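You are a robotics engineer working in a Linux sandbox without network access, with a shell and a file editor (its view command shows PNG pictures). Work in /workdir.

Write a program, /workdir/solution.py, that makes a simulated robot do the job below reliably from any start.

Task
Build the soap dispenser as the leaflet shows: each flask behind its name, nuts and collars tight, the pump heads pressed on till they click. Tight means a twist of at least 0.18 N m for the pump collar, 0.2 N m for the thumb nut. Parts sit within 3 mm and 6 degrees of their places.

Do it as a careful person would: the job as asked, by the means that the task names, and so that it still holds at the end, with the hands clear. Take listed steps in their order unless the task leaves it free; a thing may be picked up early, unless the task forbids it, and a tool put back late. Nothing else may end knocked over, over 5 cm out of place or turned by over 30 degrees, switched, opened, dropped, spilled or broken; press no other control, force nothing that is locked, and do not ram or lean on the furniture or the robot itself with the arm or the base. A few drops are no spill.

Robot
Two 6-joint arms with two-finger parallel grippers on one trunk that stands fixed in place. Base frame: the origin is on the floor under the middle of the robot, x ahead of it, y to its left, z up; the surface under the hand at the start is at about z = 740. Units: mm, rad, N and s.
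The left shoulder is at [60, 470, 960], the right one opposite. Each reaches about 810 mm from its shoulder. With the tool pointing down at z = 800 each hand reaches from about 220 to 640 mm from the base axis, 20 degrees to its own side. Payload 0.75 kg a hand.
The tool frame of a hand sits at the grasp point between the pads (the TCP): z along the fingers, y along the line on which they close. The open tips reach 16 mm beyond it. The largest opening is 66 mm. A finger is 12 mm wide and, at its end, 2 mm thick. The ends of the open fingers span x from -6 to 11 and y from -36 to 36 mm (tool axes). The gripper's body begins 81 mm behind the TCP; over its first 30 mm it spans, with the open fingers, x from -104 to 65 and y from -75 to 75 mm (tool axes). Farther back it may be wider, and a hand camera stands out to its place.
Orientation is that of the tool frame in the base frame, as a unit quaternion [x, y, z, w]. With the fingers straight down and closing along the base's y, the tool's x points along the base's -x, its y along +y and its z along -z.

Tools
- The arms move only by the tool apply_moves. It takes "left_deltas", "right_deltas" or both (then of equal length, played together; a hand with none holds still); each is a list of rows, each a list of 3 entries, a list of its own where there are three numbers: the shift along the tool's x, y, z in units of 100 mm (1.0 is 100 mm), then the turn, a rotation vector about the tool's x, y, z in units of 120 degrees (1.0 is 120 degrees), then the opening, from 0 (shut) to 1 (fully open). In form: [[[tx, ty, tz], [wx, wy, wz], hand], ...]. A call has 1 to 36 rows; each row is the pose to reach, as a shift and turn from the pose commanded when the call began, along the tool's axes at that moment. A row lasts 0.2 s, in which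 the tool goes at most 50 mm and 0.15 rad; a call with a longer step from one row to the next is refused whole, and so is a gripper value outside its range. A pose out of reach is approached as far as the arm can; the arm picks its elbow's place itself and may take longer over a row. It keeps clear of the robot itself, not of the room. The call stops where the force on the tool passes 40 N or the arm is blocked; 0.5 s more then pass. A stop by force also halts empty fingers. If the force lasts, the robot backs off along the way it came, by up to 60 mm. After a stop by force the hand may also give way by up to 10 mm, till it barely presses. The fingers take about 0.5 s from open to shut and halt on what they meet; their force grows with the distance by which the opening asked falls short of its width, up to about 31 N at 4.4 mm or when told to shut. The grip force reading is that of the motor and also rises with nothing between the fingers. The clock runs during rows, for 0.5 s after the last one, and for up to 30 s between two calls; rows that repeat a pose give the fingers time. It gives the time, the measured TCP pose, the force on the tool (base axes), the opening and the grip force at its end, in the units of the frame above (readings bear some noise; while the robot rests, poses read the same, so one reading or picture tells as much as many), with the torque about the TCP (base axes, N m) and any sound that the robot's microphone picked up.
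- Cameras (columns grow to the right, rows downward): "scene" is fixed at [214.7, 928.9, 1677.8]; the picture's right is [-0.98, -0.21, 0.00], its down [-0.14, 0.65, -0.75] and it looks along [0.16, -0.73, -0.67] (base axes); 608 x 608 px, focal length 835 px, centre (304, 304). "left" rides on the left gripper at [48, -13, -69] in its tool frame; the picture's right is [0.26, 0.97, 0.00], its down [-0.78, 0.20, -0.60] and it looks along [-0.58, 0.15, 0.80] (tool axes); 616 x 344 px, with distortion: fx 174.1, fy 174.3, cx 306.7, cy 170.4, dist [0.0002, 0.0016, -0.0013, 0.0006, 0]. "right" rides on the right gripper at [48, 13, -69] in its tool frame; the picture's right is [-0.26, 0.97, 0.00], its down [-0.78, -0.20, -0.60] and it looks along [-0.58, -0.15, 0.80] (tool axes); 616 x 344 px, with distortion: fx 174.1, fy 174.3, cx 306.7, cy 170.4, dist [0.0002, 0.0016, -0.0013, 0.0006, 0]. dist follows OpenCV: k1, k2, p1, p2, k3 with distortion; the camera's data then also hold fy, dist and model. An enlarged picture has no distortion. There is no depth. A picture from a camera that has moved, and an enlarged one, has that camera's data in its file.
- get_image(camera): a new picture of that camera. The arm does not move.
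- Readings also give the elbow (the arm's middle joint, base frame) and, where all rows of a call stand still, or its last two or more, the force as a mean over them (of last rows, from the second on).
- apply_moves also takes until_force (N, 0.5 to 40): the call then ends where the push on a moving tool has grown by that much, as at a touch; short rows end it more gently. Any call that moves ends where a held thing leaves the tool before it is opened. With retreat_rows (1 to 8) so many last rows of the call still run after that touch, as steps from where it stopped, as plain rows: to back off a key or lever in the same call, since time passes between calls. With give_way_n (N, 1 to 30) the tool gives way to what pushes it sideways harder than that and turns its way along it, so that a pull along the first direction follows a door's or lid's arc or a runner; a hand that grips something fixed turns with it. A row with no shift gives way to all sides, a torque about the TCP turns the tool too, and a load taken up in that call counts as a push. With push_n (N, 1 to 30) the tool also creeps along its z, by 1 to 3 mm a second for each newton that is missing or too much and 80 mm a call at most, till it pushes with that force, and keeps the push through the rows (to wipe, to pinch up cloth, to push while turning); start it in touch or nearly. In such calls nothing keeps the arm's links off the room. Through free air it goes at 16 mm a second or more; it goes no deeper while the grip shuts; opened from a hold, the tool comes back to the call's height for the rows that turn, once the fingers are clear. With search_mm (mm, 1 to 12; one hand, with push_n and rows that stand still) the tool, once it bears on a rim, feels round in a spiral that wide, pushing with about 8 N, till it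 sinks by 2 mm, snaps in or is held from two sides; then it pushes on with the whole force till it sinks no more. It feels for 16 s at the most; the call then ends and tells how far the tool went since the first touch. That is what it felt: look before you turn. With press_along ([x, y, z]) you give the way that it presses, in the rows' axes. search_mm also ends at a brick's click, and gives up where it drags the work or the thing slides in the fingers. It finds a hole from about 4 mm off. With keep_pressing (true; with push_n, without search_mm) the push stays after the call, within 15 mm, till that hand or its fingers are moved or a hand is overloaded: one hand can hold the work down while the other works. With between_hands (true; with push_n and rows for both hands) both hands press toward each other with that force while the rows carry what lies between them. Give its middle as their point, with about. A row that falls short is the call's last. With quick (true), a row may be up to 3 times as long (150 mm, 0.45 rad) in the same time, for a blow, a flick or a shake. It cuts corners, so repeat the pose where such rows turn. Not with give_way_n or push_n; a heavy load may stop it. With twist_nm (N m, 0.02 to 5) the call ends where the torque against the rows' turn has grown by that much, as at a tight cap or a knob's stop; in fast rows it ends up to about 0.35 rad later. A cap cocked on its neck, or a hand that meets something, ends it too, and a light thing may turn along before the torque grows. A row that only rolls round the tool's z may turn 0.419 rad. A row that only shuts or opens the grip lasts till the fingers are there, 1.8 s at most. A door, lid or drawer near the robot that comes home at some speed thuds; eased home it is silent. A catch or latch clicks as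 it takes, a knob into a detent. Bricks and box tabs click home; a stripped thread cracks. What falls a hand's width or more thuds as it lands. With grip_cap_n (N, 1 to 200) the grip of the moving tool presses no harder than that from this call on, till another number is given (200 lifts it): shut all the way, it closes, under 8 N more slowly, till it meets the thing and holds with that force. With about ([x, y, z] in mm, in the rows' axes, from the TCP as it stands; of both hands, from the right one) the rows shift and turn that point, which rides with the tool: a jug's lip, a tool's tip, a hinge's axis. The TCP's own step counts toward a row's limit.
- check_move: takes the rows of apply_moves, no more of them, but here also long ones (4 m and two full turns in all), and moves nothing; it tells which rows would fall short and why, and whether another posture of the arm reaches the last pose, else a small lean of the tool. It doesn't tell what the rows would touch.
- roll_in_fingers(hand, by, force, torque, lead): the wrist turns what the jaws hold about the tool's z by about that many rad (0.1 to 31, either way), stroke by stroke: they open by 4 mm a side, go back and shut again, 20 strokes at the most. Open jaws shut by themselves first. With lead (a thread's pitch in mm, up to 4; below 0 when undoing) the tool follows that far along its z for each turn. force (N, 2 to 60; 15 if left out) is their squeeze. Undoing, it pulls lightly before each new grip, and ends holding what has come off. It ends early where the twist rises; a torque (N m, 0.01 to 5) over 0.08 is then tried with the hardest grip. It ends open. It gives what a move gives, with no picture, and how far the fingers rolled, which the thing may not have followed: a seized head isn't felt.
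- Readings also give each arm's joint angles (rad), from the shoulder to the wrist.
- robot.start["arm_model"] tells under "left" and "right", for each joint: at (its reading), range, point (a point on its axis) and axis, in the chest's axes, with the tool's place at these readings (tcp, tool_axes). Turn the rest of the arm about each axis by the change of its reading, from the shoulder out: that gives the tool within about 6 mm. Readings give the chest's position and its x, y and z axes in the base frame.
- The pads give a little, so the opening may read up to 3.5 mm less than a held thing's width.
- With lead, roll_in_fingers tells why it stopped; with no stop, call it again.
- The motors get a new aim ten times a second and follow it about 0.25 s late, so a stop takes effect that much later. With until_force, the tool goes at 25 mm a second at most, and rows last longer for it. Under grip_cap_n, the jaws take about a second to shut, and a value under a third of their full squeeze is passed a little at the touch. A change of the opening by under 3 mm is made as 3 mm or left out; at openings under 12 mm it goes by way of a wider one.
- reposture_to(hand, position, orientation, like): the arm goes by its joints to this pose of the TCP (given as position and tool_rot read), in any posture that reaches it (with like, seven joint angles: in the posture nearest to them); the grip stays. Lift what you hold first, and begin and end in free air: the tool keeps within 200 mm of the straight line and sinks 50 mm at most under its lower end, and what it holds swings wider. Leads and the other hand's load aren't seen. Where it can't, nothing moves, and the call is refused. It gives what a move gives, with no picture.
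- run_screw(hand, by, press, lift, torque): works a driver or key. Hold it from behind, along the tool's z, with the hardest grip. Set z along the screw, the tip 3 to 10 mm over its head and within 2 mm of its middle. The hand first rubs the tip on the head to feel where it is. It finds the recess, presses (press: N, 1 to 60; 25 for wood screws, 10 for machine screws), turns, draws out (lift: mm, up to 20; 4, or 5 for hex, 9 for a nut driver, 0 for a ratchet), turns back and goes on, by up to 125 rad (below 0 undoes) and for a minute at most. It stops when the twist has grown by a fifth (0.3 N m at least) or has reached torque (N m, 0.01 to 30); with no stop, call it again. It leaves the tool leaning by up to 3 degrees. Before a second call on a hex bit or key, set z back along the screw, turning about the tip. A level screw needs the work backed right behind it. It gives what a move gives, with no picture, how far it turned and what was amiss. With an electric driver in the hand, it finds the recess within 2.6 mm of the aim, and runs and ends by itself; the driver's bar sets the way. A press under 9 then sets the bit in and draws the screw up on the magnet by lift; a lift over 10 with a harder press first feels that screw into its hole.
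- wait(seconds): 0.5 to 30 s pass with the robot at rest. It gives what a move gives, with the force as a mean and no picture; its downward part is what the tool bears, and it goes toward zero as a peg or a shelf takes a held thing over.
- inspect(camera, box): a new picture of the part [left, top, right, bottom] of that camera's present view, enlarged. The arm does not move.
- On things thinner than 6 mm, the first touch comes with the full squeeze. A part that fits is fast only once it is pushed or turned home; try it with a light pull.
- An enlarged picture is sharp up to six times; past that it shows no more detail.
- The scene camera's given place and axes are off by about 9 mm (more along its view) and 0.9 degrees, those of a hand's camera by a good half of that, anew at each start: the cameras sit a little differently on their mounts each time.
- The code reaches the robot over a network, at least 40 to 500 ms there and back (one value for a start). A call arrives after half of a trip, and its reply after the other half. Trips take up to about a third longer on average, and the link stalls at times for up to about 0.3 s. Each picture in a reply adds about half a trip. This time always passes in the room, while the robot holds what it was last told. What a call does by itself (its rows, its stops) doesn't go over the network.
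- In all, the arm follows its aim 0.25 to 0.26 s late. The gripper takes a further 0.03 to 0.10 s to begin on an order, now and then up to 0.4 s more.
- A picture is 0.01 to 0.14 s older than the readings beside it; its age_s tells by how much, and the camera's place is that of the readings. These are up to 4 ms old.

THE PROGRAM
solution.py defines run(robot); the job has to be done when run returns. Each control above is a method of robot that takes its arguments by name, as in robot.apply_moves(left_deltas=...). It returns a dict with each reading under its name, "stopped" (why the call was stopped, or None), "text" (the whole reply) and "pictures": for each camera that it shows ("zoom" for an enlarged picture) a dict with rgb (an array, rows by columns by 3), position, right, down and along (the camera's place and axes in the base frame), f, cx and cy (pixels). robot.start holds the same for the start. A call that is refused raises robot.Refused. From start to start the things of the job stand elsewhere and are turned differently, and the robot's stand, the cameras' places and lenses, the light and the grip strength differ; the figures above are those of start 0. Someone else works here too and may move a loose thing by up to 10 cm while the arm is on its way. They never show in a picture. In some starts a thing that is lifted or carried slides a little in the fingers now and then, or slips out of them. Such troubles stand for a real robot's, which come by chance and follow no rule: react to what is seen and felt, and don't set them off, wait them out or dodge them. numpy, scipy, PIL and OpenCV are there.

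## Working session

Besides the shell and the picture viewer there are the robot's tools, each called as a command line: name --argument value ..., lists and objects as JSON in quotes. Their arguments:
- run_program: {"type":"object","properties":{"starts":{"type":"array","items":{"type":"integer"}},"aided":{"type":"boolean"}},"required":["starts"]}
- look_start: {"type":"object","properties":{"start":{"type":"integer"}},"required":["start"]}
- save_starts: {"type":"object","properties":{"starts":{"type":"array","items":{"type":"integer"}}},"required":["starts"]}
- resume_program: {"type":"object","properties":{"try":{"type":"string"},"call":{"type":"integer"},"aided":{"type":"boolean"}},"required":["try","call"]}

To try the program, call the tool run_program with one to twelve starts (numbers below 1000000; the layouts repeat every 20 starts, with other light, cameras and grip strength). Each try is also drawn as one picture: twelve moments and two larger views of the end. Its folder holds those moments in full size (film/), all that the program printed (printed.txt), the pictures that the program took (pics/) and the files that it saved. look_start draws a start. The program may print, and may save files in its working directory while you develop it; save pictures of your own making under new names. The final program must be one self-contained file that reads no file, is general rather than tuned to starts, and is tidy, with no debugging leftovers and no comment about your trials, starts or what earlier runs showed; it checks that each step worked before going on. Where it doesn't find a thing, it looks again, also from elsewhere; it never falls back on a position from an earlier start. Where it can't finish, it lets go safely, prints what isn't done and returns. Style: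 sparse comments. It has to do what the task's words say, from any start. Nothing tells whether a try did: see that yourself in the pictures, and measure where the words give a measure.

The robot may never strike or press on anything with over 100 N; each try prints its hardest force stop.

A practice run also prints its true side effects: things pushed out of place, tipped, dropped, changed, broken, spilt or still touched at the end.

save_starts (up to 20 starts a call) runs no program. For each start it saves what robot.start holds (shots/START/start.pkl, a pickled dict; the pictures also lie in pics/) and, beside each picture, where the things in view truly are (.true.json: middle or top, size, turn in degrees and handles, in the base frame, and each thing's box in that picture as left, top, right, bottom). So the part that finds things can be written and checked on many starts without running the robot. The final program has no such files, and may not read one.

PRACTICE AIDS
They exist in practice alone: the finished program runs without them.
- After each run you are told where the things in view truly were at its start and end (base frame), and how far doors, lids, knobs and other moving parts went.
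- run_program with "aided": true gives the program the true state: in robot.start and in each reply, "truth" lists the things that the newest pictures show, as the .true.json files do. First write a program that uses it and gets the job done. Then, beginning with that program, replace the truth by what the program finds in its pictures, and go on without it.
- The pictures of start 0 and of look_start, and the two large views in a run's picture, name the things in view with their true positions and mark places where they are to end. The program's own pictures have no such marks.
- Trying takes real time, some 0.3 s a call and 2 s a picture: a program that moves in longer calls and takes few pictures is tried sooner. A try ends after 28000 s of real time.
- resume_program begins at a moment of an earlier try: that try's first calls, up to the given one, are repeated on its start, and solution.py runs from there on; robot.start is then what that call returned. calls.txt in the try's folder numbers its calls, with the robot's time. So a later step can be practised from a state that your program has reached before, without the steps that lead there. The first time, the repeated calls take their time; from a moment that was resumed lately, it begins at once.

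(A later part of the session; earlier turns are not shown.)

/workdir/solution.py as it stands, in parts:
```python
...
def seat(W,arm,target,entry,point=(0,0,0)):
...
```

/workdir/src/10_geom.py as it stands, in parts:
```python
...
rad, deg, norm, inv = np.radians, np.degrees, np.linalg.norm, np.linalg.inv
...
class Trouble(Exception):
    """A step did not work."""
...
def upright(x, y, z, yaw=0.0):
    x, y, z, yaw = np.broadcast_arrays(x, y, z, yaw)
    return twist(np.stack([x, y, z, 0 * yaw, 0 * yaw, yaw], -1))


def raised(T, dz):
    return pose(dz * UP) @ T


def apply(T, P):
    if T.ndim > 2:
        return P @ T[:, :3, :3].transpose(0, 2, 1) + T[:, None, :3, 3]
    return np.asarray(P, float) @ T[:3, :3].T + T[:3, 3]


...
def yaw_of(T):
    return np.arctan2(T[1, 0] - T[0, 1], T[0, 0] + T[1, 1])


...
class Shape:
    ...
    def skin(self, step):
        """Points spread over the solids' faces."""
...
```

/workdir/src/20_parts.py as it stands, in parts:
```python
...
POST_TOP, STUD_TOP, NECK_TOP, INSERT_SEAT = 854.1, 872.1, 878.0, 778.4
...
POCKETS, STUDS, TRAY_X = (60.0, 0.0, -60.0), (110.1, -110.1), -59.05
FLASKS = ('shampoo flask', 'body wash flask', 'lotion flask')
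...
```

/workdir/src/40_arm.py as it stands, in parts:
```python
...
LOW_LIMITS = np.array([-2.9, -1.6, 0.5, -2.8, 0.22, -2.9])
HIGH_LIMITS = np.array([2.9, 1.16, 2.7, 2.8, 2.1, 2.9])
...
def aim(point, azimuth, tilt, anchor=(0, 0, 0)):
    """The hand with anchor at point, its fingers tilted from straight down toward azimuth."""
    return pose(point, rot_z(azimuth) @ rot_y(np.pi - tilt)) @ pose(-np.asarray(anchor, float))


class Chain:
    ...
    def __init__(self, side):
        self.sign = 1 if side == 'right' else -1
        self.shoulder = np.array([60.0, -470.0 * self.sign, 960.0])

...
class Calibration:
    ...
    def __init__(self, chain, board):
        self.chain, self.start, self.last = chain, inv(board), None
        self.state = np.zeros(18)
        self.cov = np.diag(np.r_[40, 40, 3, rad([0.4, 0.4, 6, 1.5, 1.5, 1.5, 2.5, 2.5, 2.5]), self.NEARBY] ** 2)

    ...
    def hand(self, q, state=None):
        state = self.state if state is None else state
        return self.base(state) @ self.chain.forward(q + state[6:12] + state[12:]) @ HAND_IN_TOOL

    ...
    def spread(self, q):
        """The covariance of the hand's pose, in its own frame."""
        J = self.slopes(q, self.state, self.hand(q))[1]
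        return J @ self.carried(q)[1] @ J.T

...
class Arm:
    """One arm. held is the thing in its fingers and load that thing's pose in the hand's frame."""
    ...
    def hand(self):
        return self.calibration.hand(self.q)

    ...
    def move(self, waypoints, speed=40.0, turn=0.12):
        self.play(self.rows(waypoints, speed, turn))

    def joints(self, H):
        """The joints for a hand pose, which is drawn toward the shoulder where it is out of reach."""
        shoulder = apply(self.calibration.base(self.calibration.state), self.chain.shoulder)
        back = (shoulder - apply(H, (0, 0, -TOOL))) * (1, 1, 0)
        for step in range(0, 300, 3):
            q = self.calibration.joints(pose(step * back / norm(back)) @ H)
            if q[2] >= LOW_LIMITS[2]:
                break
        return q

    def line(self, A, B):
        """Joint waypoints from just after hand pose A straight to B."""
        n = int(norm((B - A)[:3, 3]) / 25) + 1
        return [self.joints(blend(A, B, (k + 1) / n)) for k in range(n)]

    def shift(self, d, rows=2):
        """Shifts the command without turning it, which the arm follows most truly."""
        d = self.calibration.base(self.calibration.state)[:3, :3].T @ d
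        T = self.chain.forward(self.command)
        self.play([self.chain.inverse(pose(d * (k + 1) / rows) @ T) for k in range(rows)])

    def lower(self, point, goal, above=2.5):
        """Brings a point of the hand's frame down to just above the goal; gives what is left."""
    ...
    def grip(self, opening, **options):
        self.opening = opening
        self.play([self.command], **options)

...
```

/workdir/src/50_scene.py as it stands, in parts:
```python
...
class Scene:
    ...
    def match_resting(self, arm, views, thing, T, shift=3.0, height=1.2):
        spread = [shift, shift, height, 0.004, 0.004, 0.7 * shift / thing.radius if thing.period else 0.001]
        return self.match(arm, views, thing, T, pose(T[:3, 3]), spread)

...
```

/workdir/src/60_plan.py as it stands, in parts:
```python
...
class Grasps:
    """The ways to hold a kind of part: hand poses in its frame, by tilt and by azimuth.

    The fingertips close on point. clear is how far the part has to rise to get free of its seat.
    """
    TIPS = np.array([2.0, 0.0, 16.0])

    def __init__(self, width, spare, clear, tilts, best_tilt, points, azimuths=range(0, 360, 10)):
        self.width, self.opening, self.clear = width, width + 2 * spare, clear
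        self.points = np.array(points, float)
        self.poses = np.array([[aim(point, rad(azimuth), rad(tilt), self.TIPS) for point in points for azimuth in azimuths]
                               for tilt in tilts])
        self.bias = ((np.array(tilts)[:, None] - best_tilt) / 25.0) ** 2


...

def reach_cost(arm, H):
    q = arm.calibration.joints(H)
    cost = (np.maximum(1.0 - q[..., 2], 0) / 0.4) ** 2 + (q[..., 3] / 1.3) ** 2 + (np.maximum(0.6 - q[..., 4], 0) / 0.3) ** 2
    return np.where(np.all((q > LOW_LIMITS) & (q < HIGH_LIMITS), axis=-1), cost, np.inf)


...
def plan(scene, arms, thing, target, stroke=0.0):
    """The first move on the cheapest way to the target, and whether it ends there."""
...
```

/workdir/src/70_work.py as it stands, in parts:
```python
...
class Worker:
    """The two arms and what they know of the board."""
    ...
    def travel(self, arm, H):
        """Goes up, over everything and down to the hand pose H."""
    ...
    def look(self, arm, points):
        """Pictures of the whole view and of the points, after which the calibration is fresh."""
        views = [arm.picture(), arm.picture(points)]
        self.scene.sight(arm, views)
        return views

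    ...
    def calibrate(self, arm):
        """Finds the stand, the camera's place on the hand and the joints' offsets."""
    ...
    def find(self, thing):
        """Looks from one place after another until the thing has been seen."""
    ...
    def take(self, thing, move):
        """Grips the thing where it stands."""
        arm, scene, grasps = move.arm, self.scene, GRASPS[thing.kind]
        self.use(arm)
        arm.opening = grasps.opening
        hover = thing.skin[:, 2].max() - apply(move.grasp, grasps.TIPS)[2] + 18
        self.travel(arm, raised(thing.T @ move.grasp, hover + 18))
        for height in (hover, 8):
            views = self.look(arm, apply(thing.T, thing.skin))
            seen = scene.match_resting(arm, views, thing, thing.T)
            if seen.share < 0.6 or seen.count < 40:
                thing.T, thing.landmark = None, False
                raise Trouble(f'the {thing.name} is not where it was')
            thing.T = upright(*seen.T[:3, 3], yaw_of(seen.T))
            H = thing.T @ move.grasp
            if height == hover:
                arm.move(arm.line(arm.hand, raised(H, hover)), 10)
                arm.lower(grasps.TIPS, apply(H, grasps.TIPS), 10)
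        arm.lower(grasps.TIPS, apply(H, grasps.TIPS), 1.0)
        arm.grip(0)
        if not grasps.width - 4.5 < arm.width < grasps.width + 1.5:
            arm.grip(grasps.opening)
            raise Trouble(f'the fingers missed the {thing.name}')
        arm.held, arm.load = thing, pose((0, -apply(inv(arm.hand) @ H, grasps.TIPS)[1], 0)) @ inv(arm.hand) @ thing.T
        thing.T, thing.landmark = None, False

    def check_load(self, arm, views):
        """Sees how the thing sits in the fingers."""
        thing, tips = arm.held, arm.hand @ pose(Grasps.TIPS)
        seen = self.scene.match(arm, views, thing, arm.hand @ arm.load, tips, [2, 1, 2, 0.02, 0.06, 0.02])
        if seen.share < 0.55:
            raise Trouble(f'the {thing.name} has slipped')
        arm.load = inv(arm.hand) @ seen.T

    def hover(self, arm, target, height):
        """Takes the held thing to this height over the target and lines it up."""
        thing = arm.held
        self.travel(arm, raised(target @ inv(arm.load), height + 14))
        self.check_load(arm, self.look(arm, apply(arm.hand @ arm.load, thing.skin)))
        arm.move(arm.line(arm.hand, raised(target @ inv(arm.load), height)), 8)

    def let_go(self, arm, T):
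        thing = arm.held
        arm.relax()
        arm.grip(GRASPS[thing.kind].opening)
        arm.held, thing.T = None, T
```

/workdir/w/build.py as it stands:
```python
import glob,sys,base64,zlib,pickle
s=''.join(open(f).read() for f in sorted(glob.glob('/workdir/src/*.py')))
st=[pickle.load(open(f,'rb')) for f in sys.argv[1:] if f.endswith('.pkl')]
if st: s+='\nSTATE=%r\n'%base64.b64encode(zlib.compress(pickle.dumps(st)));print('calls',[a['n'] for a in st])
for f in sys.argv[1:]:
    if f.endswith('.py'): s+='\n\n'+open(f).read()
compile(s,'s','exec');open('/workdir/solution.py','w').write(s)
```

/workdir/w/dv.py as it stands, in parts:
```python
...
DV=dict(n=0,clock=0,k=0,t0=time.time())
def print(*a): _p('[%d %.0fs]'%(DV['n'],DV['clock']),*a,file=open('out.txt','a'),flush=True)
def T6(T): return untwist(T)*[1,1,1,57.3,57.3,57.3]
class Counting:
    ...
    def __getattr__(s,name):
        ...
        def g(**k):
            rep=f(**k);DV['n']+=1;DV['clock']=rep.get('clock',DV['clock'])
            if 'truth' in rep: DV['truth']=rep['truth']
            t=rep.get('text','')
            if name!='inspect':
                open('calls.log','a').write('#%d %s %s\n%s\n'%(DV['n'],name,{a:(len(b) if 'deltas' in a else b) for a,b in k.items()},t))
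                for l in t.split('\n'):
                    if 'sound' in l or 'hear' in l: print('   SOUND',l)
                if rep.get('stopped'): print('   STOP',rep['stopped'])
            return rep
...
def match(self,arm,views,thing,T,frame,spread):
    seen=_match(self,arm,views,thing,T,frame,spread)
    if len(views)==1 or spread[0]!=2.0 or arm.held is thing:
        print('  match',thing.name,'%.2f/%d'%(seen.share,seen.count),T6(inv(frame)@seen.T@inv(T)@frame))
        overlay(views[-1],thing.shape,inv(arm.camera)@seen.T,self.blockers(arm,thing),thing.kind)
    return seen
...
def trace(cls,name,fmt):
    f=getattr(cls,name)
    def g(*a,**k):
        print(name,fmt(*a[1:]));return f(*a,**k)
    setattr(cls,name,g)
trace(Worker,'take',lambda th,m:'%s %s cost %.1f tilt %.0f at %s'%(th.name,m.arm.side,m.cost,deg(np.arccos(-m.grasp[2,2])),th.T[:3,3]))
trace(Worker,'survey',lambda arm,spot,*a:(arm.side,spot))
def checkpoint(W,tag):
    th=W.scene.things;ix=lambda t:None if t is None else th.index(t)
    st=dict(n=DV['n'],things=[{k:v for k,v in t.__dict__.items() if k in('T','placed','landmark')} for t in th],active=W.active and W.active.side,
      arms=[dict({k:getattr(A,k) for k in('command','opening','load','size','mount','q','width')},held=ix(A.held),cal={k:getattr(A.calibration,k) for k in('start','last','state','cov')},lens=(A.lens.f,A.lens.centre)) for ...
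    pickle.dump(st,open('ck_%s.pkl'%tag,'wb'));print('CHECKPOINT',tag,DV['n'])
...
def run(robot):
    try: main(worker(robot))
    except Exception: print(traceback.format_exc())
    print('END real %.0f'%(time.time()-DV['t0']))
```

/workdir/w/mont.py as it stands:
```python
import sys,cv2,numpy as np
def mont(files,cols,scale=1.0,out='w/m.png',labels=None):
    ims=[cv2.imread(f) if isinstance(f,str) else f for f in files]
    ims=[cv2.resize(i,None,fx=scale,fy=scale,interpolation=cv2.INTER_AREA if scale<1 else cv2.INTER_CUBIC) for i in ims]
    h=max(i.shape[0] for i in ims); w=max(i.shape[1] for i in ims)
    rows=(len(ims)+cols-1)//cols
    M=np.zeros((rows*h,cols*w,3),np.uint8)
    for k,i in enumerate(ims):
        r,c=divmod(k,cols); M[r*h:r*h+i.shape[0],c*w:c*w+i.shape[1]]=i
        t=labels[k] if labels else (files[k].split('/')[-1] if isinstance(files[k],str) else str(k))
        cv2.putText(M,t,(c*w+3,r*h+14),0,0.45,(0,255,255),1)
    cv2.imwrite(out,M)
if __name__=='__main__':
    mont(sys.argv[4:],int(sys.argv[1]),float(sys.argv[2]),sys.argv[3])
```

View /workdir/w/m.png

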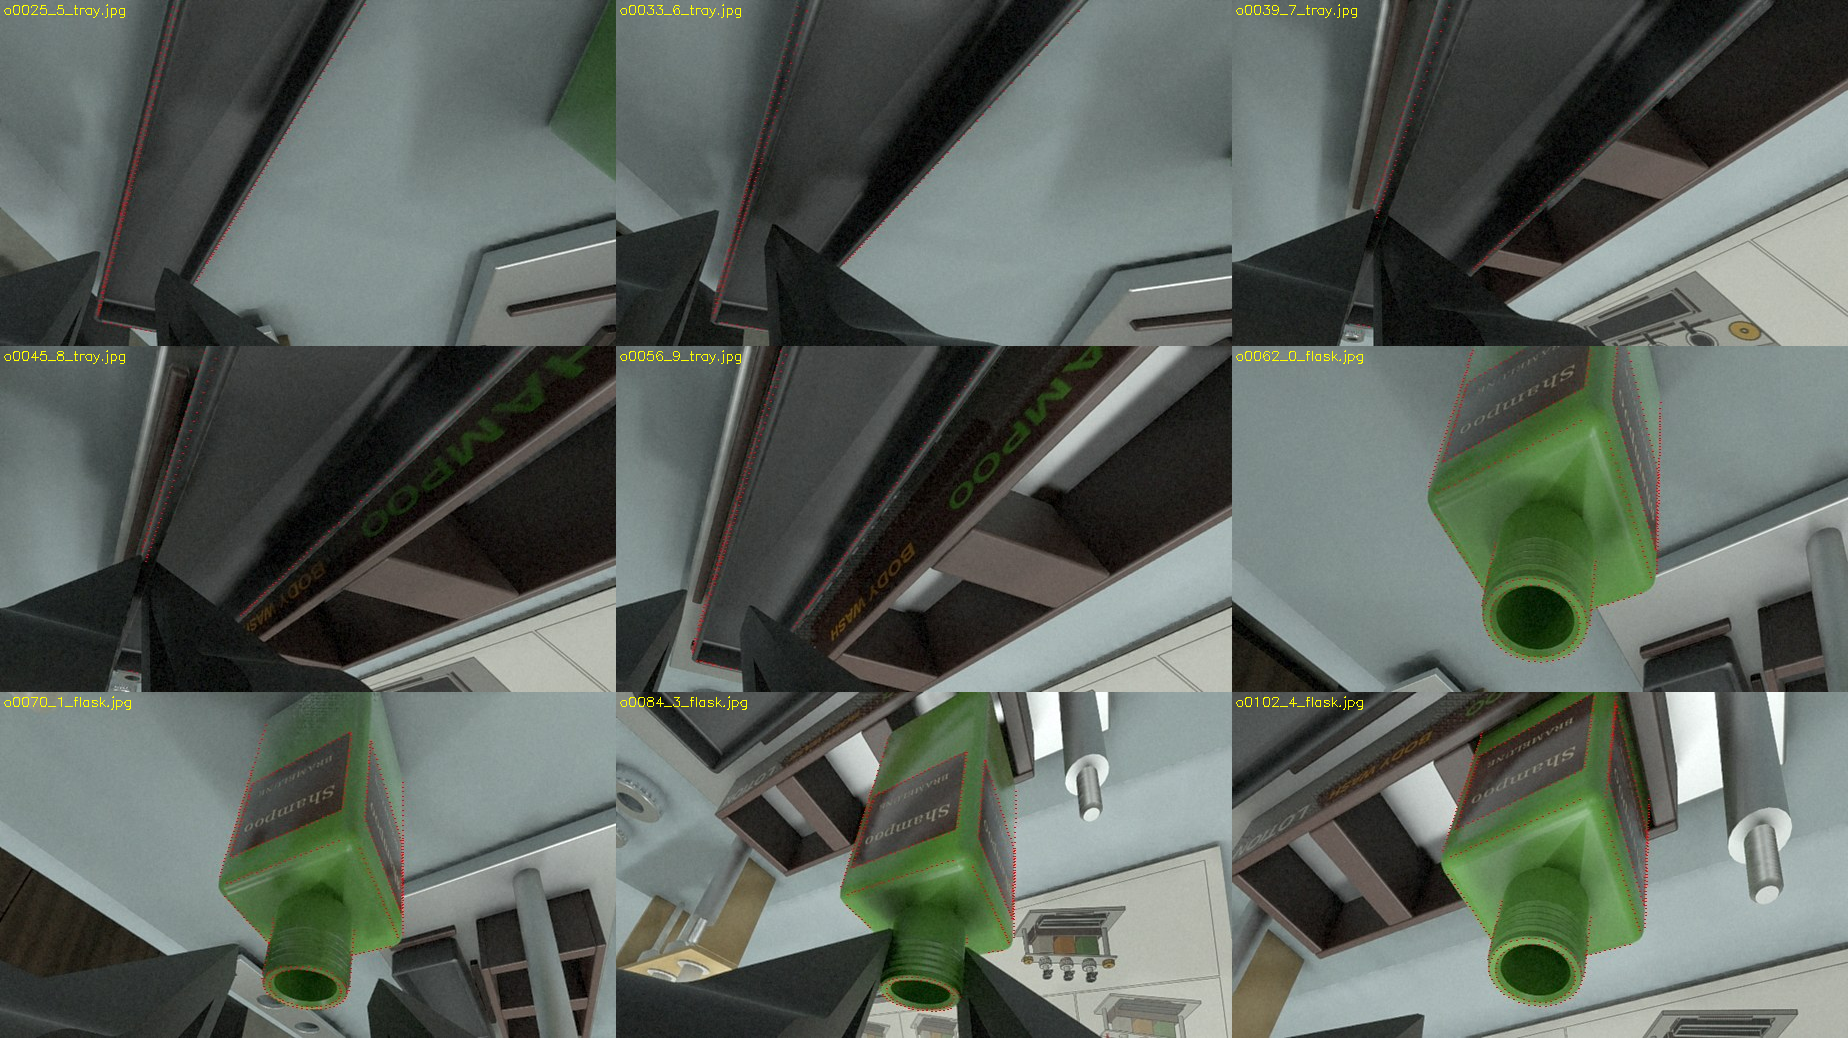

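```bash
cd /workdir
python3 - <<'E'
s=open('src/40_arm.py').read()
s=s.replace('''            if q[2] >= LOW_LIMITS[2]:
                break
        return q
''','''            if q[2] >= LOW_LIMITS[2]:
                break
        return q.clip(LOW_LIMITS, HIGH_LIMITS)
''').replace("def shift(self, d, rows=2):","def shift(self, d, rows=1):")
open('src/40_arm.py','w').write(s)
s=open('src/60_plan.py').read()
old=s[s.index("    def __init__(self, width, spare"):s.index("def reach_cost")]
new='''    def __init__(self, width, spare, clear, tilts, best_tilt, grips):
        self.width, self.opening, self.clear = width, width + 2 * spare, clear
        self.poses = np.array([[aim(point, rad(azimuth), rad(tilt), self.TIPS) for point, azimuth in grips] for tilt in tilts])
        self.bias = ((np.array(tilts)[:, None] - best_tilt) / 25.0) ** 2


def all_round(z):
    return [((0, 0, z), azimuth) for azimuth in range(0, 360, 10)]


DETOUR_COST = 2.5
TILTS = (10, 20, 30, 37, 44)
GRASPS = {'tray': Grasps(2.5, 8, 20, TILTS, 20, [((x, -42 * m, 7), 90 * m) for x in (-19.4, 19.4) for m in (-1, 1)]),
          'flask': Grasps(24, 8, 55, TILTS + (52, 60), 30, all_round(99)),
          'yoke': Grasps(41.4, 7, 40, (30, 37, 44), 40, [((0, 0, -0.5), 90), ((0, 0, -0.5), -90)]),
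          'nut': Grasps(26.3, 6, 30, TILTS, 35, all_round(5)),
          'insert': Grasps(13.9, 8, 115, TILTS + (52, 60), 35, all_round(106.5)),
          'collar': Grasps(33.4, 5, 55, TILTS, 35, all_round(5)),
          'head': Grasps(24.9, 6, 35, TILTS, 35, [grip for grip in all_round(12) if abs(grip[1] % 180 - 90) > 50])}


'''
s=s.replace(old,new).replace("The fingertips close on point. clear","grips lists where the fingertips close, with the azimuth. clear")
open('src/60_plan.py','w').write(s)
s=open('src/70_work.py').read()
old=s[s.index("        hover = thing.skin[:, 2].max()"):s.index("        arm.lower(grasps.TIPS, apply(H, grasps.TIPS), 1.0)")]
new='''        over = thing.skin[:, 2].max() - apply(move.grasp, grasps.TIPS)[2] + 6
        self.travel(arm, raised(thing.T @ move.grasp, over + 32))
        for close in (False, True):
            views = self.look(arm, apply(thing.T, thing.skin))
            seen = scene.match_resting(arm, views, thing, thing.T, 2.0 if close else 3.0)
            if seen.share < 0.6 or seen.count < 40:
                thing.T, thing.landmark = None, False
                raise Trouble(f'the {thing.name} is not where it was')
            thing.T = upright(*seen.T[:3, 3], yaw_of(seen.T))
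            H = thing.T @ move.grasp
            if not close:
                arm.move(arm.line(arm.hand, raised(H, over)), 10)
'''
s=s.replace(old,new)
s+='''
    def feel_in(self, arm, target, entry, point=(0, 0, 0)):
        """Lowers the held thing until it is seated or blocked; gives its height over the seat."""
        point, goal = apply(arm.load, point), apply(target, point)
        error, stuck = arm.lower(point, goal, entry + 3), 0.0
        for step in range(40):
            inside = error[2] < entry - 4
            probe = 1.2 * np.array([np.cos(2.4 * step), np.sin(2.4 * step)]) * (stuck > 4)
            down = 0.5 if stuck > 4 else np.clip(0.6 * error[2], 2.5, 12) if inside else 2.5
            arm.shift(np.r_[(0.3 if inside else 0.65) * (probe - error[:2]), -down])
            before, error = error, apply(arm.hand, point) - goal
            stuck = max(0.0, stuck + down - (before[2] - error[2]))
            if stuck > (2.5 if error[2] < 1.5 else 8):
                break
        return error[2]
'''
open('src/70_work.py','w').write(s)
s=open('w/dv.py').read()
s=s.replace("            rep=f(**k);","            t0=time.time();rep=f(**k);DV[name]=DV.get(name,0)+time.time()-t0;")
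s=s.replace("    print('END real %.0f'%(time.time()-DV['t0']))","    print('END real %.0f'%(time.time()-DV['t0']),'moves %.0f pics %.0f'%(DV.get('apply_moves',0),DV.get('inspect',0)))")
s=s.replace("if len(views)==1 or spread[0]!=2.0 or arm.held is thing:","if not DV.get('survey') or len(views)==1:")
s=s.replace("trace(Worker,'survey',lambda arm,spot,*a:(arm.side,spot))","""_survey=Worker.survey
def survey(self,arm,spot,*a):
    print('survey',arm.side,spot);DV['survey']=1;_survey(self,arm,spot,*a);DV['survey']=0
Worker.survey=survey
_feel=Worker.feel_in;_shift=Arm.shift
def shift(self,d,*a):
    _shift(self,d,*a)
    if DV.get('feel'): DV['tr']+=str(apply(self.hand@self.load,DV['feel'][1])-DV['feel'][0]).replace('  ',' ')
Arm.shift=shift
def feel_in(self,arm,target,entry,point=(0,0,0),*a):
    print('  pose err',T6(inv(target)@arm.hand@arm.load));DV['feel']=apply(target,point),point;DV['tr']=''
    try: return _feel(self,arm,target,entry,point,*a)
    finally: DV['feel']=None;print('  feel',DV['tr'].replace('][','|'))
Worker.feel_in=feel_in""")
open('w/dv.py','w').write(s)
E
cat > w/e3.py <<'E'
def main(W):
    S=W.scene
    W.calibrate(W.right);W.calibrate(W.left)
    checkpoint(W,'cal')
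    for name,T,entry in [('tray',upright(TRAY_X,0,764),4.3)]+[(n,upright(0,y,764),35.3) for n,y in zip(FLASKS,POCKETS)]+[('yoke',upright(0,0,POST_TOP+2),22),('nut',upright(0,STUDS[1],859),13)]:
        th=[t for t in S.things if t.name==name][0]
        W.find(th)
        m,d=plan(S,W.arms,th,T,.9*(name=='nut'))
        W.take(th,m);A=m.arm;print('  width',A.width,A.reply[A.side+'_grasp_force'])
        W.hover(A,m.target,entry+16)
        W.check_load(A,W.look(A,apply(A.hand@A.load,th.skin)))
        if name=='nut': checkpoint(W,'nuthover');return
        W.feel_in(A,m.target,entry)
        W.check_load(A,W.look(A,apply(A.hand@A.load,th.skin)));print('  seated err',T6(inv(m.target)@A.hand@A.load))
        W.let_go(A,m.target if name!='yoke' else raised(m.target,-2));th.placed=th.landmark=True
        A.move(A.line(A.hand,raised(A.hand,45)),12)
        V=W.look(A,apply(th.T,th.skin));S.match_resting(A,V,th,th.T)
        checkpoint(W,name.split()[0])
E
python3 w/build.py w/dv.py w/e3.py
```

```text
(no output)
```

run_program --starts '[21,32,27]'

```text
start 21: the program ran to its end; ended at 259 s after 256 calls; force stops 0; side effects: dispenser nut is still touched; picture: runs/015_start21/film.png
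truly, at the start (base frame, mm): shampoo flask middle [497.0, 306.0, 809.0], turned -96.0 degrees; pump insert middle [584.0, -85.0, 821.0], turned -91.0 degrees; body wash flask middle [588.0, 355.0, 809.0], turned -90.0 degrees; pump insert middle [583.0, -140.0, 821.0], turned -91.0 degrees; lotion flask middle [499.0, 396.0, 809.0], turned -84.0 degrees; pump insert middle [582.0, -195.0, 821.0], turned -91.0 degrees; locking yoke middle [348.0, 109.0, 766.0], turned -91.0 degrees; drip tray middle [365.0, 331.0, 761.0], turned 44.0 degrees; pump collar middle [499.0, -74.0, 760.0], turned -91.0 degrees; pump head middle [419.0, -72.0, 763.0], turned -91.0 degrees; pump collar middle [498.0, -137.0, 760.0], turned -91.0 degrees; pump head middle [417.0, -135.0, 763.0], turned -91.0 degrees; pump collar middle [497.0, -200.0, 760.0], turned -91.0 degrees; pump head middle [416.0, -198.0, 763.0], turned -91.0 degrees; thumb nut middle [324.0, -86.0, 758.0], turned -178.0 degrees; thumb nut middle [342.0, -160.0, 758.0], turned -91.0 degrees
truly, at the end (base frame, mm): shampoo flask middle [555.0, 165.0, 821.0], turned 0.0 degrees; pump insert middle [584.0, -85.0, 821.0], turned -91.0 degrees; body wash flask middle [553.0, 105.0, 821.0], turned -91.0 degrees; pump insert middle [583.0, -140.0, 821.0], turned -91.0 degrees; lotion flask middle [551.0, 45.0, 821.0], turned 89.0 degrees; pump insert middle [582.0, -195.0, 821.0], turned -91.0 degrees; locking yoke middle [554.0, 104.0, 857.0], turned 89.0 degrees; drip tray middle [496.0, 106.0, 776.0], turned 89.0 degrees; pump head middle [419.0, -72.0, 763.0], turned -91.0 degrees; pump head middle [417.0, -135.0, 763.0], turned -91.0 degrees; pump collar middle [497.0, -200.0, 760.0], turned -91.0 degrees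; pump head middle [416.0, -198.0, 763.0], turned -91.0 degrees; thumb nut middle [324.0, -86.0, 758.0], turned -178.0 degrees; thumb nut middle [550.0, -5.0, 897.0], turned 68.0 degrees; dispenser stand middle [528.0, 106.0, 812.0], turned -91.0 degrees; dispenser board middle [473.0, 107.0, 798.0], turned -91.0 degrees

start 32: the program ran to its end; ended at 283 s after 258 calls; force stops 0; side effects: dispenser nut is still touched; picture: runs/015_start32/film.png
truly, at the start (base frame, mm): shampoo flask middle [450.0, 159.0, 809.0], turned -99.0 degrees; pump insert middle [517.0, -236.0, 821.0], turned -94.0 degrees; body wash flask middle [544.0, 203.0, 809.0], turned -93.0 degrees; pump insert middle [513.0, -291.0, 821.0], turned -94.0 degrees; lotion flask middle [474.0, 262.0, 809.0], turned 102.0 degrees; pump insert middle [509.0, -346.0, 821.0], turned -94.0 degrees; locking yoke middle [291.0, -30.0, 766.0], turned -94.0 degrees; drip tray middle [348.0, 207.0, 761.0], turned -94.0 degrees; pump collar middle [433.0, -220.0, 760.0], turned -94.0 degrees; pump head middle [352.0, -215.0, 763.0], turned -94.0 degrees; pump collar middle [428.0, -283.0, 760.0], turned -94.0 degrees; pump head middle [348.0, -277.0, 763.0], turned -94.0 degrees; pump collar middle [424.0, -346.0, 760.0], turned -94.0 degrees; pump head middle [343.0, -340.0, 763.0], turned -94.0 degrees; thumb nut middle [277.0, -229.0, 758.0], turned -94.0 degrees; thumb nut middle [272.0, -299.0, 758.0], turned -94.0 degrees
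truly, at the end (base frame, mm): shampoo flask middle [500.0, 16.0, 821.0], turned -4.0 degrees; pump insert middle [517.0, -236.0, 821.0], turned -94.0 degrees; body wash flask middle [495.0, -44.0, 821.0], turned -94.0 degrees; pump insert middle [513.0, -291.0, 821.0], turned -94.0 degrees; lotion flask middle [491.0, -105.0, 821.0], turned 176.0 degrees; pump insert middle [509.0, -346.0, 821.0], turned -94.0 degrees; locking yoke middle [496.0, -45.0, 857.0], turned -94.0 degrees; drip tray middle [438.0, -41.0, 773.0], turned -94.0 degrees; pump collar middle [433.0, -220.0, 760.0], turned -94.0 degrees; pump head middle [352.0, -215.0, 763.0], turned -94.0 degrees; pump collar middle [428.0, -283.0, 760.0], turned -94.0 degrees; pump head middle [348.0, -277.0, 763.0], turned -94.0 degrees; pump collar middle [424.0, -346.0, 760.0], turned -94.0 degrees; pump head middle [343.0, -340.0, 763.0], turned -94.0 degrees; thumb nut middle [277.0, -229.0, 758.0], turned -94.0 degrees; thumb nut middle [490.0, -155.0, 894.0], turned 106.0 degrees

start 27: the program ran to its end; ended at 295 s after 266 calls; force stops 0; side effects: dispenser nut is still touched; picture: runs/015_start27/film.png
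truly, at the start (base frame, mm): shampoo flask middle [484.0, 226.0, 809.0], turned 19.0 degrees; pump insert middle [607.0, -146.0, 821.0], turned -89.0 degrees; body wash flask middle [591.0, 294.0, 809.0], turned -88.0 degrees; pump insert middle [609.0, -201.0, 821.0], turned -89.0 degrees; lotion flask middle [500.0, 331.0, 809.0], turned -82.0 degrees; pump insert middle [610.0, -256.0, 821.0], turned -89.0 degrees; locking yoke middle [362.0, 38.0, 766.0], turned -89.0 degrees; drip tray middle [340.0, 270.0, 761.0], turned -112.0 degrees; pump collar middle [522.0, -138.0, 760.0], turned -89.0 degrees; pump head middle [427.0, -144.0, 763.0], turned -161.0 degrees; pump collar middle [524.0, -201.0, 760.0], turned -89.0 degrees; pump head middle [443.0, -203.0, 763.0], turned -89.0 degrees; pump collar middle [512.0, -273.0, 760.0], turned 141.0 degrees; pump head middle [445.0, -266.0, 763.0], turned -89.0 degrees; thumb nut middle [353.0, -172.0, 758.0], turned -81.0 degrees; thumb nut middle [370.0, -232.0, 758.0], turned -89.0 degrees
truly, at the end (base frame, mm): shampoo flask middle [565.0, 102.0, 821.0], turned -89.0 degrees; pump insert middle [607.0, -146.0, 821.0], turned -89.0 degrees; body wash flask middle [567.0, 43.0, 821.0], turned -178.0 degrees; pump insert middle [609.0, -201.0, 821.0], turned -89.0 degrees; lotion flask middle [570.0, -17.0, 821.0], turned 2.0 degrees; pump insert middle [610.0, -256.0, 821.0], turned -89.0 degrees; locking yoke middle [567.0, 43.0, 857.0], turned -88.0 degrees; drip tray middle [509.0, 40.0, 775.0], turned 92.0 degrees; pump collar middle [522.0, -138.0, 760.0], turned -89.0 degrees; pump head middle [427.0, -144.0, 763.0], turned -161.0 degrees; pump collar middle [524.0, -201.0, 760.0], turned -89.0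 degrees; pump head middle [443.0, -203.0, 763.0], turned -89.0 degrees; pump collar middle [512.0, -273.0, 760.0], turned 141.0 degrees; pump head middle [445.0, -266.0, 763.0], turned -89.0 degrees; thumb nut middle [353.0, -172.0, 758.0], turned -81.0 degrees; thumb nut middle [573.0, -70.0, 896.0], turned 102.0 degrees
```

```bash
cd /workdir; for r in runs/015*; do echo $r; grep -v "sight.*True\|survey" $r/out.txt | awk '/take tray/,/CHECKPOINT tray/; /take yoke/,/END/' | cut -c1-300; done
```

```text
runs/015_start21
[35 32s] take tray left cost 0.2 tilt 10 at [-194.3  220.   752. ]
[38 41s]   match tray 0.88/214 [-1.1  0.1 -0.1  0.2  0.2 -0.2]
[41 43s]   match tray 0.97/234 [ 1.   1.9 -0.1  0.2 -0.   0.1]
[45 47s]   lower [ 0.4 -4.1 18.8] -> [-0.5  0.1  0. ] 4
[46 48s]   width 1.7 33.5
[49 53s]   match tray 0.84/119 [ 0.6 -0.5 -0.7 -2.3  0.5  0.3]
[52 54s]   match tray 0.93/125 [ 0.5  0.2  2.7 -0.5  4.7  0.1]
[52 54s]   pose err [ 2.2  1.2 15.  -4.6  0.5 -0.5]
[56 58s]   lower [-2.2 -1.2 15. ] -> [ 1.3 -0.5  6.9] 4
[60 62s]   feel [-0.1 0.2 11.6|0.6 0. 9. | 0.5 -0.  7.4| 1.3 -0.5 6.9| 2.7 -1.5 6.1| 1.7 -0.1 3.8|1.2 0.6 1.7|2.1 0.3 1. ]
[62 62s]   match tray 0.93/125 [-0.1  0.2  0.6 -0.5 -0.1 -0. ]
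[62 62s]   seated err [-2.4 -0.   0.3 -4.1  1.6  0.1]
[67 66s]   match tray 0.78/196 [ 1.   1.  -0.9 -0.1  0.  -0.5]
[67 66s] CHECKPOINT tray 67
[192 187s] take yoke left cost 0.8 tilt 37 at [-205.3    0.   764. ]
[195 192s]   match yoke 0.99/250 [-0.   0.2 -0.1  0.  -0.  -0.1]
[198 194s]   match yoke 0.95/242 [ 0.1 -0.3  0.3  0.1 -0.   0.1]
[202 199s]   lower [ 2.6 -2.9 13.5] -> [0.5 0.4 0.5] 4
[203 200s]   width 41.1 33.1
[207 210s]   sight left False 0.70/68 [0. 0. 0.] [ 0.  0. -0.]
[207 210s]   match yoke 0.93/171 [ 0.   0.   0.  -0.  -0.1 -0.2]
[210 211s]   sight left False 0.78/92 [0. 0. 0.] [-0. -0.  0.]
[210 211s]   match yoke 0.94/173 [ 0.1 -0.1 -0.1  0.2  0.1 -0.1]
[210 211s]   pose err [-1.3  0.7 39.1 -0.1 -0.3  0.1]
[214 215s]   lower [ 1.3 -0.7 39.1] -> [-0.4 -0.1 23.8] 4
[220 220s]   feel [ 0.9 -0.7 31.7| 0.1 0. 27.4|-0.4 -0.3 25.7|-0.4 -0.1 23.8|-0.5 -0.1 21.4|-0. -0.3 17.8| 0. -0.3 8.6|-0.3 0.  2.9| 0.1 -0.5 1. | 0.9 -0.9 0.9]
[222 220s]   match yoke 0.98/95 [-0.2  0.  -0.   0.  -0.2 -0. ]
[222 220s]   seated err [-0.4  0.6  1.2  0.2  0.  -0.1]
[227 224s]   match yoke 0.98/192 [ 0.2 -0.4 -0.3 -0.   0.   0.1]
[227 224s] CHECKPOINT yoke 227
[232 232s]   match nut 0.85/153 [-0.5  0.3 -1.7 -0.  -0.  -0. ]
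[233 232s]   match nut 0.92/158 [-2.4 -0.4 -1.7  0.  -0.   0. ]
[234 232s]   match head 0.94/242 [-0.7  0.   0.2 -0.  -0.  -0.2]
[235 232s]   match head 0.89/226 [-1.1 -1.6  0.4  0.1  0.   0.6]
[236 232s]   match head 0.91/258 [-0.9  1.1  0.6  0.  -0.   2.1]
[237 232s]   match collar 0.96/130 [ 2.   0.  -0.9  0.  -0.  -0. ]
[238 232s]   match collar 0.94/131 [ 2.   0.2 -0.6  0.  -0.   0. ]
[239 232s]   match collar 0.93/127 [ 1.9 -0.1 -1.   0.  -0.  -0. ]
[239 232s] take nut right cost 0.5 tilt 44 at [-205.5 -269.7  752. ]
[242 243s]   sight right False 0.99/77 [0. 0. 0.] [ 0. -0. -0.]
[242 243s]   match nut 0.88/182 [-0.9  0.3  0.4  0.   0.1 -0. ]
[245 245s]   sight right False 0.98/53 [0. 0. 0.] [-0.  0. -0.]
[245 245s]   match nut 0.96/197 [ 0.4  0.9  0.3 -0.   0.   0. ]
[249 249s]   lower [-0.2 -0.5 13. ] -> [ 0.4 -0.   0.2] 4
[250 250s]   width 23.8 32.8
[253 257s]   match nut 1.00/145 [ 0.4 -0.1  0.1  0.2 -0.  -0.2]
[256 259s]   sight right False 0.58/594 [0. 0. 0.] [-0.  0. -0.]
[256 259s]   match nut 0.99/144 [-0.1  0.1  0.1 -0.1 -0.1  0.1]
[256 259s] CHECKPOINT nuthover 256
[256 259s] END real 630 moves 507 pics 96
runs/015_start27
[35 38s] take tray left cost 0.2 tilt 10 at [-222.3  231.2  752. ]
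[38 46s]   sight left False 0.91/137 [0. 0. 0.] [ 0. -0.  0.]
[38 46s]   match tray 0.90/226 [ 1.1  3.3  2.2  0.1 -0.   1.2]
[41 49s]   sight left False 0.88/75 [0. 0. 0.] [ 0.  0. -0.]
[41 49s]   match tray 0.88/212 [-0.6 -0.3 -1.   0.3 -0.   0.1]
[46 54s]   lower [ 0.1 -4.1 18.9] -> [-0.6  1.4 -0.4] 5
[47 56s]   width 2.0 32.7
[50 63s]   match tray 0.91/125 [ 0.   1.3  2.9  1.3  0.2 -0.1]
[53 65s]   match tray 0.91/126 [-0.1  0.2  0.   0.3  0.2 -0.3]
[53 65s]   pose err [ 1.3 -3.5 26.7 -0.2  0.4  0.3]
[59 72s]   lower [ 1.3 -3.5 26.7] -> [-2.4  0.2  3.3] 6
[62 74s]   feel [-0.5 -1.1 17. |-0.3 -1.6 14.5|-0.2 -1.5 12.1|-0.6 -1.3 10.2|-1.6 -1.  7.8|-2.4 0.2 3.3|-0.7 -0.4 3.5| 0.4 -0.8 -0.5| 0.5 -0.9 -1.4]
[64 74s]   match tray 0.93/83 [-0.1 -0.   0.  -0.  -0.2  0.1]
[64 74s]   seated err [ 0.2 -0.7 -1.6 -0.8 -0.2 -0.1]
[69 79s]   match tray 0.92/151 [-0.5  0.9  0.9 -0.1 -0.   0.6]
[69 79s] CHECKPOINT tray 69
[197 214s] take yoke left cost 5.1 tilt 44 at [-205.3    0.   764. ]
[200 219s]   match yoke 1.00/232 [-0.  -0.3 -0.2 -0.1  0.   0. ]
[203 222s]   match yoke 0.98/253 [-0.  -0.1 -0.   0.   0.  -0.1]
[207 226s]   lower [ 0.1  0.  14.2] -> [-0.1  0.  -1. ] 4
[208 228s]   width 41.3 33.0
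[211 231s]   sight left False 0.83/95 [0. 0. 0.] [0. 0. 0.]
[211 231s]   match yoke 0.96/236 [-0.1 -0.1  0.1  0.2 -0.2 -0.2]
[214 233s]   sight left False 0.84/106 [0. 0. 0.] [-0. -0. -0.]
[214 233s]   match yoke 0.95/237 [-0.  -0.1 -0.   0.  -0.  -0. ]
[214 233s]   pose err [ 1.3 -0.6 36.8 -0.2  0.1  0.3]
[220 240s]   lower [ 1.3 -0.6 36.8] -> [-0.5 -0.6 23.5] 6
[229 249s]   feel [-0.6 1.4 26.8|-0.7 1.2 26.6|-0.7 0.4 27.2| 0.3 0. 27.7| 0.6 -0.5 27.4|-0.5 -0.6 23.5|-1. -0.4 21.6|-0.9 -0.7 21.6|-1. -0.8 21.8|-0.9 -1. 22.1|-1.2 -1.2 22.2|-0.6 -2. 21.4| 0.3 -1.1 21.2| 0.4 -1.1 21.3| 1.6 0.3 21.1]
[231 249s]   sight left False 0.75/126 [0. 0. 0.] [ 0. -0.  0.]
[231 249s]   match yoke 0.94/231 [-0.   0.   0.1 -0.1 -0.   0. ]
[231 249s]   seated err [ 1.6  0.2 21.1 -0.4 -0.9 -0.3]
[236 254s]   match yoke 0.97/181 [-0.1 -0.1 -0.1 -0.2  0.   0.1]
[236 254s] CHECKPOINT yoke 236
[241 261s]   match nut 0.88/158 [ 0.7 -0.5 -0.2 -0.  -0.  -0. ]
[242 261s]   match nut 0.89/161 [ 0.9  1.  -0.3  0.  -0.   0. ]
[243 261s]   match head 0.89/233 [ 0.3 -1.4 -0.2 -0.1  0.1  0.9]
[244 261s]   match head 0.90/255 [-2.   0.2  0.5 -0.   0.   1.2]
[245 261s]   match head 0.93/237 [1.4 1.3 1.4 0.1 0.  0.5]
[246 261s]   match collar 0.96/137 [ 1.2 -0.6  0.1  0.  -0.1 -0. ]
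[247 261s]   match collar 0.97/132 [ 1.1 -1.  -0.2  0.  -0.1 -0. ]
[248 261s]   match collar 0.96/136 [ 1.6 -0.5 -0.1 -0.  -0.1 -0. ]
[248 261s] take nut right cost 0.4 tilt 37 at [-207.3 -270.5  752. ]
[251 274s]   sight right False 0.88/59 [0. 0. 0.] [0. 0. 0.]
[251 274s]   match nut 0.92/190 [ 1.   0.1  5.1 -0.1  0.1 -0. ]
[254 277s]   sight right False 0.98/43 [0. 0. 0.] [ 0. -0.  0.]
[254 277s]   match nut 0.97/200 [ 0.9  0.9  0.1 -0.1  0.   0. ]
[258 282s]   lower [ 1.8 -0.8 13.6] -> [ 0.1 -0.3 -0.9] 4
[259 283s]   width 24.2 32.6
[263 292s]   match nut 0.99/141 [ 0.2 -0.1 -0.2 -0.2 -0.4  0.1]
[266 294s]   match nut 1.00/143 [ 0.   0.  -0.1 -0.  -0.   0. ]
[266 294s] CHECKPOINT nuthover 266
[266 294s] END real 696 moves 553 pics 118
runs/015_start32
[35 37s] take tray left cost 0.3 tilt 10 at [-164.7  240.   752. ]
[38 46s]   match tray 0.88/215 [-1.8 -0.1  1.2  0.2  0.1 -0.1]
[41 48s]   match tray 0.93/222 [-0.1 -0.  -0.3  0.2  0.1  0.1]
[45 52s]   lower [ 3.5 -2.7 18.4] -> [-0.  -0.6  0.8] 4
[46 54s]   width 1.9 33.2
[49 58s]   match tray 0.87/123 [ 0.5 -0.6 -0.5 -2.5  2.9 -0.2]
[52 60s]   match tray 0.91/129 [-0.2  0.1  0.  -0.7 -0.4 -0.1]
[52 60s]   pose err [-0.   3.4 25.3  0.5  1.2 -0. ]
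[56 64s]   lower [ 0.  -3.4 25.3] -> [-0.3  1.2  5.3] 4
[65 73s]   feel [ 1.1 -2.9 18.5| 0.2 1.2 10.5|0.1 0.4 9.6|-0.3 1.2 5.3|-0.2 0.4 3.9|0.2 0.1 3.8| 0.1 -0.2 3.2| 0.1 -0.2 3.1| 0.2 -0.4 2.8| 0.2 -0.5 2.8| 0.5 -1.1 1.8| 0.4 -1.3 1.7| 0.7 -1.2 1.2]
[67 73s]   match tray 0.96/103 [ 0.5  0.1  2.3  0.4  3.7 -0.2]
[67 73s]   seated err [-0.4  0.7 -4.2 -2.7  1.1  0.1]
[72 77s]   match tray 0.81/200 [-0.2 -0.4  2.1  0.  -0.  -0.3]
[72 77s] CHECKPOINT tray 72
[194 209s] take yoke right cost 1.8 tilt 30 at [-205.3    0.   764. ]
[198 218s]   match yoke 0.98/256 [-0.1  0.2 -0.   0.   0.   0.3]
[201 220s]   match yoke 0.95/253 [ 0.  -0.   0.1  0.2  0.  -0.1]
[204 224s]   lower [ 3.5 -0.8 11.5] -> [-0.5  0.3  0.9] 3
[205 225s]   width 41.2 33.1
[208 228s]   match yoke 0.94/235 [-0.1  0.  -0.  -0.4 -0.2  0.4]
[211 230s]   match yoke 0.92/230 [ 0.1  0.  -0.  -0.2  0.1  0.1]
[211 230s]   pose err [ 3.6 -3.2 37.9 -0.4 -0.2 -0.2]
[215 235s]   lower [ 3.6 -3.2 37.9] -> [ 0.4 -0.4 24.1] 4
[223 242s]   feel [ 1.3 -1.3 31. | 0.3 -0.7 27.5| 0.3 -0.4 25.6| 0.4 -0.4 24.1| 0.8 0.1 22.6| 1.4 1.5 22.8| 1.7 2. 22.8| 1.3 1.8 22.6| 1.2 1.7 22.6| 0.4 1.1 22.6| 0.4 1.1 22.6| 0.3 0.8 22.7]
[225 242s]   match yoke 0.92/228 [-0.2  0.1 -0.7 -0.5  0.4  0.1]
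[225 242s]   seated err [-0.   0.4 24.3  0.5 -0.8 -0.5]
[230 247s]   match yoke 0.93/252 [ 0.  -0.3  0.2  0.1  0.1  0.2]
[230 247s] CHECKPOINT yoke 230
[234 251s]   match nut 0.88/158 [-0.2  0.6 -0.8 -0.  -0.   0. ]
[235 251s]   match nut 0.85/157 [-0.2 -1.1 -1.   0.  -0.   0. ]
[236 251s]   match head 0.92/233 [-0.5  0.6  0.5 -0.   0.  -0.2]
[237 251s]   match head 0.90/228 [ 3.4 -1.2  0.8  0.   0.   1.5]
[238 251s]   match head 0.92/260 [-0.5  1.7  0.7  0.  -0.   1.4]
[239 251s]   match collar 0.92/129 [ 2.4  0.9 -0.5  0.  -0.  -0. ]
[240 251s]   match collar 0.93/127 [ 2.4  0.3 -0.7 -0.  -0.   0. ]
[241 251s]   match collar 0.93/127 [ 2.5  0.6 -0.4  0.  -0.1  0. ]
[241 251s] take nut right cost 0.2 tilt 30 at [-205.2 -269.4  752. ]
[244 264s]   sight right False 0.92/72 [0. 0. 0.] [ 0.  0. -0.]
[244 264s]   match nut 0.95/196 [-1.8 -1.7  1.4 -0.   0.  -0. ]
[247 266s]   sight right False 0.96/55 [0. 0. 0.] [ 0. -0. -0.]
[247 266s]   match nut 0.94/194 [ 0.3  0.3 -0.  -0.   0.1 -0. ]
[251 271s]   lower [ 3.6  1.6 13.5] -> [ 0.2 -0.2  0.7] 4
[252 272s]   width 24.8 32.8
[255 280s]   match nut 0.96/149 [-0.3 -0.1  0.4 -0.  -0.5  0. ]
[258 282s]   match nut 0.95/147 [-0.1 -0.1  0.2  0.1 -0.  -0.1]
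[258 282s] CHECKPOINT nuthover 258
[258 282s] END real 767 moves 620 pics 120
```

```bash
cd /workdir && r=runs/015_start21; q=runs/015_start32; python3 w/mont.py 3 1 w/m.png $r/o0038*.jpg $r/o0041*.jpg $r/o0049*.jpg $r/o0052*.jpg $r/o0062*.jpg $r/o0067*.jpg $q/o0041*.jpg $q/o0052*.jpg $q/o0072*.jpg $q/o0211*.jpg $q/o0225*.jpg $q/o0258*.jpg
```

```text
(no output)
```

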